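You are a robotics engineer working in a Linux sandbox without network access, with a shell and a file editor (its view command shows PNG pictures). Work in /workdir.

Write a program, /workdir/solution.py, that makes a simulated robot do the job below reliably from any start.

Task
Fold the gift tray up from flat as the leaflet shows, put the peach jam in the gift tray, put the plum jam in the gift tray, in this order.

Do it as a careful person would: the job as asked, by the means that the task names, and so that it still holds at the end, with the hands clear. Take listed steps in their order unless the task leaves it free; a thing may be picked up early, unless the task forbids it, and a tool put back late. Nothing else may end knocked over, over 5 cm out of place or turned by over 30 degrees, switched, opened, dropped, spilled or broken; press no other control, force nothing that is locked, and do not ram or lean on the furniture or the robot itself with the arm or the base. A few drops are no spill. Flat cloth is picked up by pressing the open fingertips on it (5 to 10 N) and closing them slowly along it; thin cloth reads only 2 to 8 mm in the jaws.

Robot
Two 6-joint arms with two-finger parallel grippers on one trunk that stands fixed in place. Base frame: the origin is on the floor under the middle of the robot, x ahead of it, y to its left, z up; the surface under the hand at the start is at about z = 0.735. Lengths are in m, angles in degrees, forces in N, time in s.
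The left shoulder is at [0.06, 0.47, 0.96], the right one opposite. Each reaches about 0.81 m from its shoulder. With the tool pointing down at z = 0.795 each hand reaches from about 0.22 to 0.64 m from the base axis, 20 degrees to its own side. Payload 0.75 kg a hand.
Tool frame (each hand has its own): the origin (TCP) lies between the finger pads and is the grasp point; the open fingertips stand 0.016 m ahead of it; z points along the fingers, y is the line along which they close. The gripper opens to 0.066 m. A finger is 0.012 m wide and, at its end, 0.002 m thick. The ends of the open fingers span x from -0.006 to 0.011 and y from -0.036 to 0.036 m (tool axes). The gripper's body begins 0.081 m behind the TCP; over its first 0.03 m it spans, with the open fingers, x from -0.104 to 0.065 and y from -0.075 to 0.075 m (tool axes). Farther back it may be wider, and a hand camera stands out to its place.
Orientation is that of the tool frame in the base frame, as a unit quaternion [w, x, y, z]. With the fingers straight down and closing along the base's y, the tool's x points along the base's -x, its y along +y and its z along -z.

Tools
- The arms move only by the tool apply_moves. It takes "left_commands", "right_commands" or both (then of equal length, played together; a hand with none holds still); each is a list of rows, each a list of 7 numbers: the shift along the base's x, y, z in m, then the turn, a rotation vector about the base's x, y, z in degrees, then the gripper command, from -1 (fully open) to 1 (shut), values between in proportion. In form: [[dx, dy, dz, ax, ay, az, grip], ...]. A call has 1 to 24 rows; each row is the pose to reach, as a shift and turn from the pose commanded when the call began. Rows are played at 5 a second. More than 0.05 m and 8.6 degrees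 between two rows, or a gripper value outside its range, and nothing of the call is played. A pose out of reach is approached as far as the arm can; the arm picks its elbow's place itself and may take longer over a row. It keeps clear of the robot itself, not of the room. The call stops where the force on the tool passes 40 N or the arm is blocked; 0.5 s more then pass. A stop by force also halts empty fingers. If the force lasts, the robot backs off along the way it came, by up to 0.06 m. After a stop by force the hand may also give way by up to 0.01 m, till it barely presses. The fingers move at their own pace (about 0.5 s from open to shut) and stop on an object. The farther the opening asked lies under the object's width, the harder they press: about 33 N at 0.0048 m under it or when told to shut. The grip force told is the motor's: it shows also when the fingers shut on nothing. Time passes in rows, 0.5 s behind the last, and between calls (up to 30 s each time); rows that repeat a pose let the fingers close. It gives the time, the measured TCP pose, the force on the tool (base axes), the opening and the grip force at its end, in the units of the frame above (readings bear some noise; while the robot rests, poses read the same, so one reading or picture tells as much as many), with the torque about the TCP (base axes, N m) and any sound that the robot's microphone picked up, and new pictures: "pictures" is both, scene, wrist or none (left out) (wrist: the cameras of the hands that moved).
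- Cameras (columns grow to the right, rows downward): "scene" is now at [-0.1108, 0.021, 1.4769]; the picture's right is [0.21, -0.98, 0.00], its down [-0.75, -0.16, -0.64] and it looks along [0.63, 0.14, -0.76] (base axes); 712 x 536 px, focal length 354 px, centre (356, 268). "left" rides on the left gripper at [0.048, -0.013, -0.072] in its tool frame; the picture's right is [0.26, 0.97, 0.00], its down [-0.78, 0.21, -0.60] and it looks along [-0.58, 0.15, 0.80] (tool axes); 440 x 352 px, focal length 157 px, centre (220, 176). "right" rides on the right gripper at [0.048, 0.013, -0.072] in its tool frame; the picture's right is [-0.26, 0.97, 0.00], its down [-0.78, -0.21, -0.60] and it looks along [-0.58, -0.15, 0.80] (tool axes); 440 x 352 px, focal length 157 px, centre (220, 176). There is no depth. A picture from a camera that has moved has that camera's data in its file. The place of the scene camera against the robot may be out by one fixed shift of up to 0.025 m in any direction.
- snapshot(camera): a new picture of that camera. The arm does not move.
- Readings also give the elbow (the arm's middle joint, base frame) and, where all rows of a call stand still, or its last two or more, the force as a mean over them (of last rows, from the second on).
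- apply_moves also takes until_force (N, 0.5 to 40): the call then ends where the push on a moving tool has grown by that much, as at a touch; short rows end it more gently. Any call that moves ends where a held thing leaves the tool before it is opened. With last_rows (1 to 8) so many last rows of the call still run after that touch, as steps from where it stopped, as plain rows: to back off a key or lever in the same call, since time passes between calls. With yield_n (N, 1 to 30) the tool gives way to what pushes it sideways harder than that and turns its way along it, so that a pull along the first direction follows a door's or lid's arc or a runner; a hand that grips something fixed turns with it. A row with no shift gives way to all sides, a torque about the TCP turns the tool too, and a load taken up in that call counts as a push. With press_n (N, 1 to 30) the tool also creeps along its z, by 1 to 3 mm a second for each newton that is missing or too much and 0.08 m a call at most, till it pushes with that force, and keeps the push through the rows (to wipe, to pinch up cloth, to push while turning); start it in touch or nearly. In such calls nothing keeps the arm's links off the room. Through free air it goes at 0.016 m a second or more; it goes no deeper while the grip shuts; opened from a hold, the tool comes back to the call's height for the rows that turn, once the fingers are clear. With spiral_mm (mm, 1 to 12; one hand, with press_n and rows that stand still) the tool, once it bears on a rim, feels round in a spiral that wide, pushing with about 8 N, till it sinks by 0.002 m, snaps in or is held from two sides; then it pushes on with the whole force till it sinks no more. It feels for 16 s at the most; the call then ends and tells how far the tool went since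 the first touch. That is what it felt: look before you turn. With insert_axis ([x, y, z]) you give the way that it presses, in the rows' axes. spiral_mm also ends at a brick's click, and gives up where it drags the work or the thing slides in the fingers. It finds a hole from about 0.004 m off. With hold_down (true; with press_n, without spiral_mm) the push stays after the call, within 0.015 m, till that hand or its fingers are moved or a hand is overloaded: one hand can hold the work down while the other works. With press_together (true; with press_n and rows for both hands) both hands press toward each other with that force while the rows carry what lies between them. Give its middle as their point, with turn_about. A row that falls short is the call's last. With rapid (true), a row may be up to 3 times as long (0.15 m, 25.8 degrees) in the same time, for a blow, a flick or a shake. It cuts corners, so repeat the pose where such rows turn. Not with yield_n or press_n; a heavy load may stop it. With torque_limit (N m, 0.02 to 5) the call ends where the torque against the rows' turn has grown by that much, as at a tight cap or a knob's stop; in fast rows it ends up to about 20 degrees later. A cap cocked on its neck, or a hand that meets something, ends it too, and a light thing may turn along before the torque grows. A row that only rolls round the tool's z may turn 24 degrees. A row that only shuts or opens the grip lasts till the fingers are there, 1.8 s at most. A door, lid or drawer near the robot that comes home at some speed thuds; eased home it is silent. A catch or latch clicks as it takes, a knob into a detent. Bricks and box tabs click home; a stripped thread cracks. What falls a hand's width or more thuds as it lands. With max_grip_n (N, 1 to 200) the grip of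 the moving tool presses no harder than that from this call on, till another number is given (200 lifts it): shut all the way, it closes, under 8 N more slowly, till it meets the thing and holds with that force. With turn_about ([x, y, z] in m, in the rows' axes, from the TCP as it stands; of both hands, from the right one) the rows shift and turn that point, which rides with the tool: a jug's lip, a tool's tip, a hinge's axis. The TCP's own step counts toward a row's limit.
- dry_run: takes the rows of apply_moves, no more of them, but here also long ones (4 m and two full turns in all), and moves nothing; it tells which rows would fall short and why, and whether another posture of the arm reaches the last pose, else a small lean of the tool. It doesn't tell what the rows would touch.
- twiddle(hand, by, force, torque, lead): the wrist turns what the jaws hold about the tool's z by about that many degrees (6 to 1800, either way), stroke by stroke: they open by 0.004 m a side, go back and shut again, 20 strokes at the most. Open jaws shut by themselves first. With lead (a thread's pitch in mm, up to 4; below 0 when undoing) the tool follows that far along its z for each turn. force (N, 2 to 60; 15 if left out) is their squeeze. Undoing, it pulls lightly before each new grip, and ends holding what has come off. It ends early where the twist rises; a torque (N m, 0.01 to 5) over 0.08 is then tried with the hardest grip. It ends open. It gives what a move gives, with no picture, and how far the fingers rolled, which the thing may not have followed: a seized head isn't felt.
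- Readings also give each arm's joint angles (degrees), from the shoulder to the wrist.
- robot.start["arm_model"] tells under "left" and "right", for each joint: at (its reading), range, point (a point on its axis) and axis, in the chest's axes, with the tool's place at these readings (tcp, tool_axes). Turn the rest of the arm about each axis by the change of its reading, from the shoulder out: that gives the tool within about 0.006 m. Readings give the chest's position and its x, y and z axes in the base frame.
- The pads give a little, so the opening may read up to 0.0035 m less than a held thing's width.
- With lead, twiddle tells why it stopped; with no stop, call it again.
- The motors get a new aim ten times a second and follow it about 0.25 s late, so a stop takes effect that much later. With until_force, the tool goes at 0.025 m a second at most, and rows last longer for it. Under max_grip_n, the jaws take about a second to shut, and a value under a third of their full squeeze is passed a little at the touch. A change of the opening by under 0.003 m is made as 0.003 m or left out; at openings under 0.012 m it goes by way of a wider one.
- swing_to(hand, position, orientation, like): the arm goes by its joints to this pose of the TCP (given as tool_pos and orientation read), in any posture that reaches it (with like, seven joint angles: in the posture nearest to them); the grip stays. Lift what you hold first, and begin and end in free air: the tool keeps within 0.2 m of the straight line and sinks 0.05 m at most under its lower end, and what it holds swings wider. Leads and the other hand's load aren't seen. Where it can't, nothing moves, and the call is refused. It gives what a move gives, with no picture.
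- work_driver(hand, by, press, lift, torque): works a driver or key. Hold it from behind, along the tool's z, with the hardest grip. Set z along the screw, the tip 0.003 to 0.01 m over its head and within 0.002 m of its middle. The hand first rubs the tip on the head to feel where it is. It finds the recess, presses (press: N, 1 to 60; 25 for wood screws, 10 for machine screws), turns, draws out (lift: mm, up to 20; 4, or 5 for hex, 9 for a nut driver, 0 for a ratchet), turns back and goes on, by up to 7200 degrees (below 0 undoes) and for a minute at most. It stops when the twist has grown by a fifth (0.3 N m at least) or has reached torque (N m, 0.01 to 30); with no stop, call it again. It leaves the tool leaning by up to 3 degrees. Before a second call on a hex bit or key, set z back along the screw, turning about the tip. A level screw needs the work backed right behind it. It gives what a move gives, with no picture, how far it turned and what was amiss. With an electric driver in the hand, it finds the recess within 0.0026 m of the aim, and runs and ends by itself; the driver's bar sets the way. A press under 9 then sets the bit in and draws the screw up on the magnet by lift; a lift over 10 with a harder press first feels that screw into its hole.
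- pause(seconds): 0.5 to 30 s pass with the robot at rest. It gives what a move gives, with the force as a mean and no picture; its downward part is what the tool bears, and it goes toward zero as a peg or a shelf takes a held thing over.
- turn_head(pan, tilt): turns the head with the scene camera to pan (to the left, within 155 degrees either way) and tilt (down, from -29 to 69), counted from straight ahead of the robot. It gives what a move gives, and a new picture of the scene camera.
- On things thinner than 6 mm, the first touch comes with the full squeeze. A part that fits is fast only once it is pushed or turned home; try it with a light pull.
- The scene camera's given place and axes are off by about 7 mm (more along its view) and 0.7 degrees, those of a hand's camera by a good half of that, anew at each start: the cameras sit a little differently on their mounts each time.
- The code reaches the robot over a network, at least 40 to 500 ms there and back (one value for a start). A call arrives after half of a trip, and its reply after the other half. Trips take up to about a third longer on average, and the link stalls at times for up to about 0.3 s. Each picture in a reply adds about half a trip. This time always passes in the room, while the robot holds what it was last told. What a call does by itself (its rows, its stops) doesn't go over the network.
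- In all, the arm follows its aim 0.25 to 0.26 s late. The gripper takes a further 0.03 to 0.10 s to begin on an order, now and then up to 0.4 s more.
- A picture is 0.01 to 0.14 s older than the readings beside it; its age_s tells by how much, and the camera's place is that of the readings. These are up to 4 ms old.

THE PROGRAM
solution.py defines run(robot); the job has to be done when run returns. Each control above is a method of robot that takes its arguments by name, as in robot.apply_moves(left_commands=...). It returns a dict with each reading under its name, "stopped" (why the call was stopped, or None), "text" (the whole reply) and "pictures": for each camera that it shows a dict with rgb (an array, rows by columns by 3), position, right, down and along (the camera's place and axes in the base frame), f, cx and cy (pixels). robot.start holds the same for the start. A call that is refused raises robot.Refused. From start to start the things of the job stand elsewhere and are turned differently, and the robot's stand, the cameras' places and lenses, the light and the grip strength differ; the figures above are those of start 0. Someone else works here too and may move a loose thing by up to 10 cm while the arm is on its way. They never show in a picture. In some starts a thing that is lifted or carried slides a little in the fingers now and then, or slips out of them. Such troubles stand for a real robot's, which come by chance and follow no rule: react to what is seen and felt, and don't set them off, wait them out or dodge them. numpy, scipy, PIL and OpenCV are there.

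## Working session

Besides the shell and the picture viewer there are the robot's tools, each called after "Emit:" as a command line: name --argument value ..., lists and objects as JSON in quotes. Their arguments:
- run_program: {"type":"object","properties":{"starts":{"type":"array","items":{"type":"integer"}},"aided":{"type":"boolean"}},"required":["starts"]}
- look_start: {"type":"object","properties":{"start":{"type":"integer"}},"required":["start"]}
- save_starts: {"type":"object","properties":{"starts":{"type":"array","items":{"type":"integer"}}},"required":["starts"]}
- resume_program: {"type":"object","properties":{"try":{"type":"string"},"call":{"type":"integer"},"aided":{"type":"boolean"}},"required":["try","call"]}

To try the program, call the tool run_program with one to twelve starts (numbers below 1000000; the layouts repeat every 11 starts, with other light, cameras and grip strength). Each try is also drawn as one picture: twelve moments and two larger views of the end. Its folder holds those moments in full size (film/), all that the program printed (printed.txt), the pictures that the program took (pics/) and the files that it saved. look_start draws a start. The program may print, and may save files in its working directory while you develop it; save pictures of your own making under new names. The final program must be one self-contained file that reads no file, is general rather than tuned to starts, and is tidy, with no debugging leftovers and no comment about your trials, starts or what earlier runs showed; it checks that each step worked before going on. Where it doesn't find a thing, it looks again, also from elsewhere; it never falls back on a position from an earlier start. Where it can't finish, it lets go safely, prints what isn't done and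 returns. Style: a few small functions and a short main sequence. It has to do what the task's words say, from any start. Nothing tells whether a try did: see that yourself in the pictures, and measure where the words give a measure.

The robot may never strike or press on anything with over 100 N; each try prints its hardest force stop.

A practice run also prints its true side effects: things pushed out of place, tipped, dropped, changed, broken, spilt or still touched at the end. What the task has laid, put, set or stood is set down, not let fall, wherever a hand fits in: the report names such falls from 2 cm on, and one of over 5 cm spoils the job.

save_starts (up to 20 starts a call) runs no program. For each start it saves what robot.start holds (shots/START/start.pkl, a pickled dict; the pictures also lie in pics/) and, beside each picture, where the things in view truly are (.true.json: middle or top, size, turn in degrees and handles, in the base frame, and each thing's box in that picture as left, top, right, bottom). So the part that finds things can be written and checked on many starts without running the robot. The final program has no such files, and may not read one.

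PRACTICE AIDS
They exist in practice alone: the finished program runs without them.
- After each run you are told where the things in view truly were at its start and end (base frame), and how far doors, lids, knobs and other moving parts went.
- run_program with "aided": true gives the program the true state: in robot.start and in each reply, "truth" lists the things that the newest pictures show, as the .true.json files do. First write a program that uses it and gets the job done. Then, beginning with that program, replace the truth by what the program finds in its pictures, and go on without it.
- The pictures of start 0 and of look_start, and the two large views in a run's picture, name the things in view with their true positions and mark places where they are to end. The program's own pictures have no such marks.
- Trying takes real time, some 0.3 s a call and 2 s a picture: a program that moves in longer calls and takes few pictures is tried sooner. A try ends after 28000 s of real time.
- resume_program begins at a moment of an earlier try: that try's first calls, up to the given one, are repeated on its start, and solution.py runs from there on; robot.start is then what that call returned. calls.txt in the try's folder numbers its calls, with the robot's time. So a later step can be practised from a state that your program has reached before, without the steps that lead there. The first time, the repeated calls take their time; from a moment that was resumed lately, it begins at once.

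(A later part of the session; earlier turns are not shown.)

```bash
cd /workdir; cmp solution.py dev/final_v4.py && cmp solution.py runs/133_start1963/solution.py && echo same; python3 - <<'EOF'
import glob,os
for d in sorted(glob.glob('runs/133_*')):
    L=[l.split() for l in open(d+'/calls.txt')]
    L=[l for l in L if len(l)>=4]
    s=''.join({'apply_moves':'a','swing_to':'W','snapshot':'s','pause':'P','turn_head':'H'}.get(l[3],'?') for l in L)
    print(d[14:], s)
EOF
```

```text
same
1963 WWHsaasssaaaasssaWaaWasssaaaaaaaaaaaaWaaWasaasssaaasssaWaaWasssaaaaaaaaaaaaaassaaaaaaaaaaaWaaWasaasssaaasssaWaaWasssaaaaaaaaaaaaaaaaassaaPaassaaPaassaaassaaaaassaasssaaaaaaaaaaaPassaaaPaassaaPaassaaassaaaaassaasssaaaaPaaaPaasssaasssaaaaPaaaPaasssaasssaaaaaaaaaaaaaPaPaaaassaaaWWaaaaaaaaaaaaaaaasssaasssaaaaaaaPaPaaassaaaWWaaaaaaaaaaasssaassasaaassaaaaaaWassssasaaassaaaaaaWass
353439 WWHsaasssaaaaasssaWaaWaaasssaaasssaWaaWasssaaaaaaaaaaaaaaaassaaPaassaaassaaaaassaasssaaaaaaaaaaaPassaaPaassaaPaassaaassaaaaassaasssaaaaPaaaPaasssaasssaaaaPaaaPaasssaasssaaaaaaaaaaaaaPaPaaaassaaaWWaaaaaaaaaaasssaasssaaaaaaaPaPaaassaaaWWaaaaaaaaaaasssaassasaaassaaaaaaWassssasaaassaaaaaaWass
397727 WWHsaasssaaaasssaWaaWaaasssaaasssaWaaWasssaaaaaaaaaaaaaaassaaaaaaaaaaaaaaassaaPaassaaPaassaaassaaaaassaasssaaaaaaaaaaaPassaaaPaassaaPaassaaassaaaaassaasssaaaaPaaaPaasssaasssaaaaPaaaPaasssaasssaaaaaaaaaaaaaPaPaaaassaaaaaaaaaaaaasssaasssaaaaaaaPaPaaassaaaWWaaaaaaaaaaasssaassasaaassaaaaaaWassssasaaassaaaaaaWass
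670528 WWHsaasssaaaasssaWaaWaaasssaaasssaWaaWasssaaaaaaaaaaaaaaassaaaaaaaaaaaaaaassaaPaassaaPaassaaassaaaaassaasssaaaaaaaaaaaPassaaPaassaaPaassaaassaaaaassaasssaaaaPaaaPaasssaasssaaaaPaaaPaasssaasssaaaaaaaaaaaaaPaPaaaassaaaaaaaaaaaaasssaasssaaaaaaaPaPaaassaaaWWaaaaaaaaaaasssaassasaaassaaaaaaWassssasaaassaaaaaaWass
707770 WWHsaasssaaaaasssaWaaWaaasssaaasssaWaaWasssaaaaaaaaaaaaaassaaaaaaaaaaaaaaassaaPaassaaPaassaaassaaaaassaasssaaaaaaaaaaaPassaaaPaassaaPaassaaassaaaaassaasssaaaaPaaaPaasssaasssaaaaPaaaPaasssaasssaaaaaaaaaaaaaPaPaaaassaaaaaaaaaaaaasssaasssaaaaaaaPaPaaassaaaaaaaaaaaaasssaassasaaassaaaaaaWassssasaaassaaaaaaWass
743540 WWHsaasssaaaasssaWaaWaaasssaaasssaWaaWasssaaaaaaaaaaaaaassaaaaaaaaaaaaassaaaaaaaaaaaaaaassaaPaassaaassaaaaassaasssaaaaaaaaaaaPassaaaPaassaaassaaaaassaasssaaaaPaaaPaasssaasssaaaaPaaaPaasssaasssaaaaaaaaaaaaaPaPaaaassaaaaaaaaaaaaasssaasssaaaaaaaPaPaaassaaaaaaaaaaaaasssaassasaaassaaaaaaWassssasaaassaaaaaaWass
771800 WWHsaasssaaasssaWaaWasssaaaaaaaaaaaaWaaWasaasssaaaaaaaaaaaaaaaassaaPaassaaPaassaaassaaaaassaasssaaaaaaaaaaaPassaaaPaassaaassaaaaassaasssaaaaPaaaPaasssaasssaaaaPaaaPaasssaasssaaaaaaaaaaaaaPaPaaaassaaaaaaaaaaaaasssaasssaaaaaaaPaPaaassaaaWWaaaaaaaaaaasssaassasaaassaaaaaaWassssasaaassaaaaaaWass
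786008 WWHsaasssaaaaasssaWaaWaaasssaaasssaWaaWasssaaaaaaaaaaaaWaaWasaasssaaaaaaaaaaaaaaaassaaPaassaaPaassaaassaaaaassaasssaaaaaaaaaaaPassaaPaassaaPaassaaassaaaaassaasssaaaaPaaaPaasssaasssaaaaPaaaPaasssaasssaaaaaaaaaaaaaPaPaaaassaaaWWaaaaaaaaaaasssaasssaaaaaaaPaPaaassaaaWWaaaaaaaaaaasssaassasaaassaaaaaaWassssasaaassaaaaaaWass
86737 WWHsaasssaaaasssaWaaWasssaaaaaaaaaaaaaassaaaaaaaaaaaaaaaWaaWasaasssaaaaPaassaaPaassaaassaaaaassaasssaaaaaaaaaaaPassaaaPaassaaPaassaaassaaaaassaasssaaaaPaaaPaasssaasssaaaaPaaaPaasssaasssaaaaaaaaaaaaaPaPaaaassaaaWWaaaaaaaaaaasssaasssaaaaaaaPaPaaassaaaWWaaaaaaaaaaasssaassasaaassaaaaaaWassssasaaassaaaaaaWassHs
949706 WWHsaasssaaaasssaWaaWaaasssaaasssaWaaWasssaaaaaaaaaaaaaaaassaaPaassaaPaassaaassaaaaassaasssaaaaaaaaaaaPassaaPaassaaPaassaaassaaaaassaasssaaaaPaaaPaasssaasssaaaaPaaaPaasssaasssaaaaaaaaaaaaaPaPaaaassaaaWWaaaaaaaaaaasssaasssaaaaaaaPaPaaassaaaWWaaaaaaaaaaasssaassasaaassaaaaaaWassssasaaassaaaaaaWass
957268 WWHsaasssaaaasssaWaaWaaasssaaasssaWaaWasssaaaaaaaaaaaaaaassaaaaaaaaaaaaaaassaaPaassaaPaassaaassaaaaassaasssaaaaaaaaaaaPassaaaPaassaaPaassaaassaaaaassaasssaaaaPaaaPaasssaasssaaaaPaaaPaasssaasssaaaaaaaaaaaaaPaPaaaassaaaWWaaaaaaaaaaasssaasssaaaaaaaPaPaaassaaaWWaaaaaaaaaaasssaassasaaassaaaaaaWassssasaaassaaaaaaWass
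```

View /workdir/runs/133_start1963/film.png

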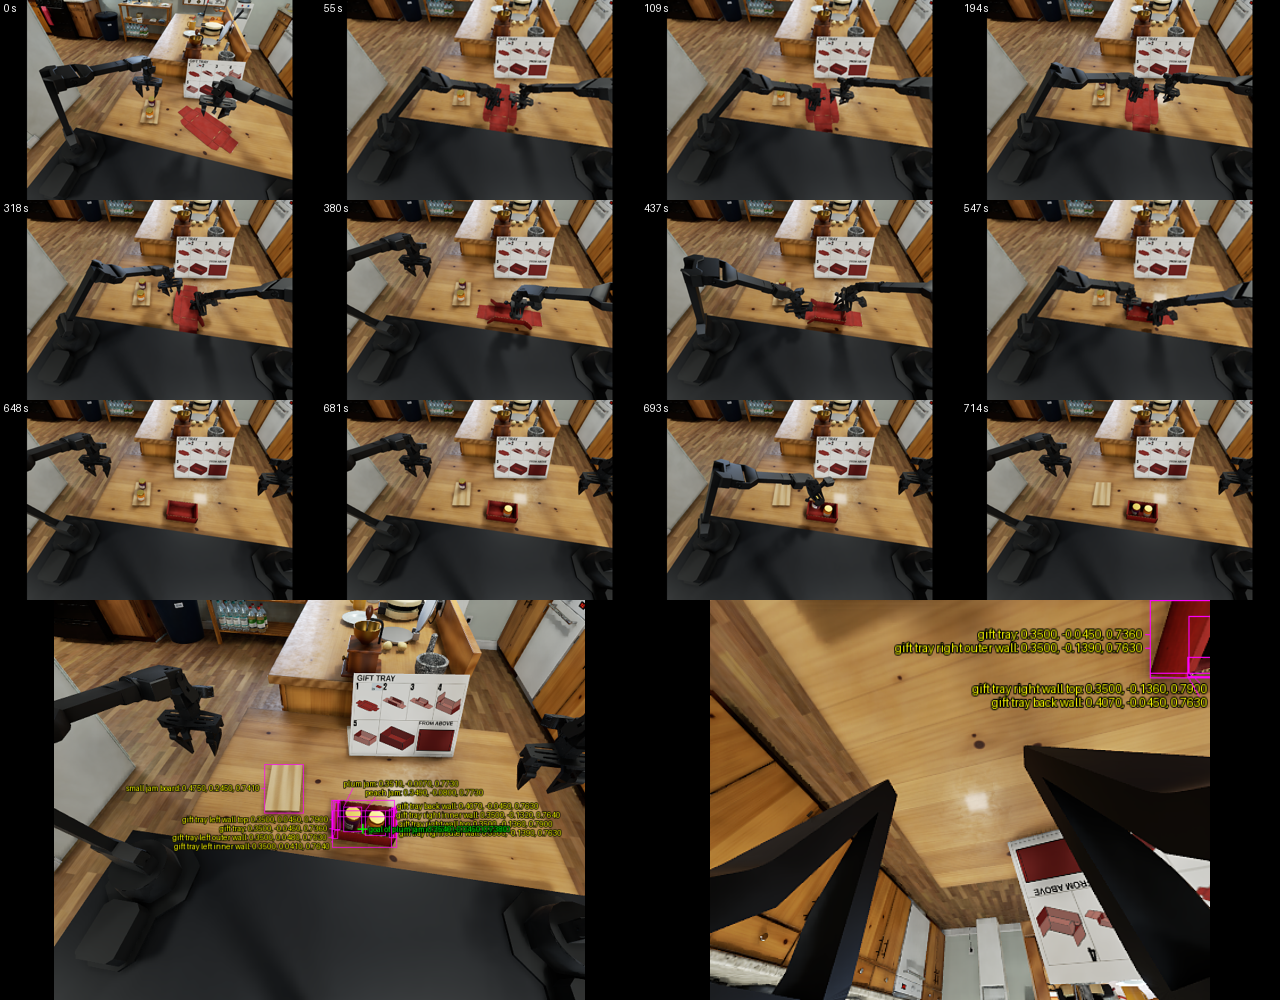

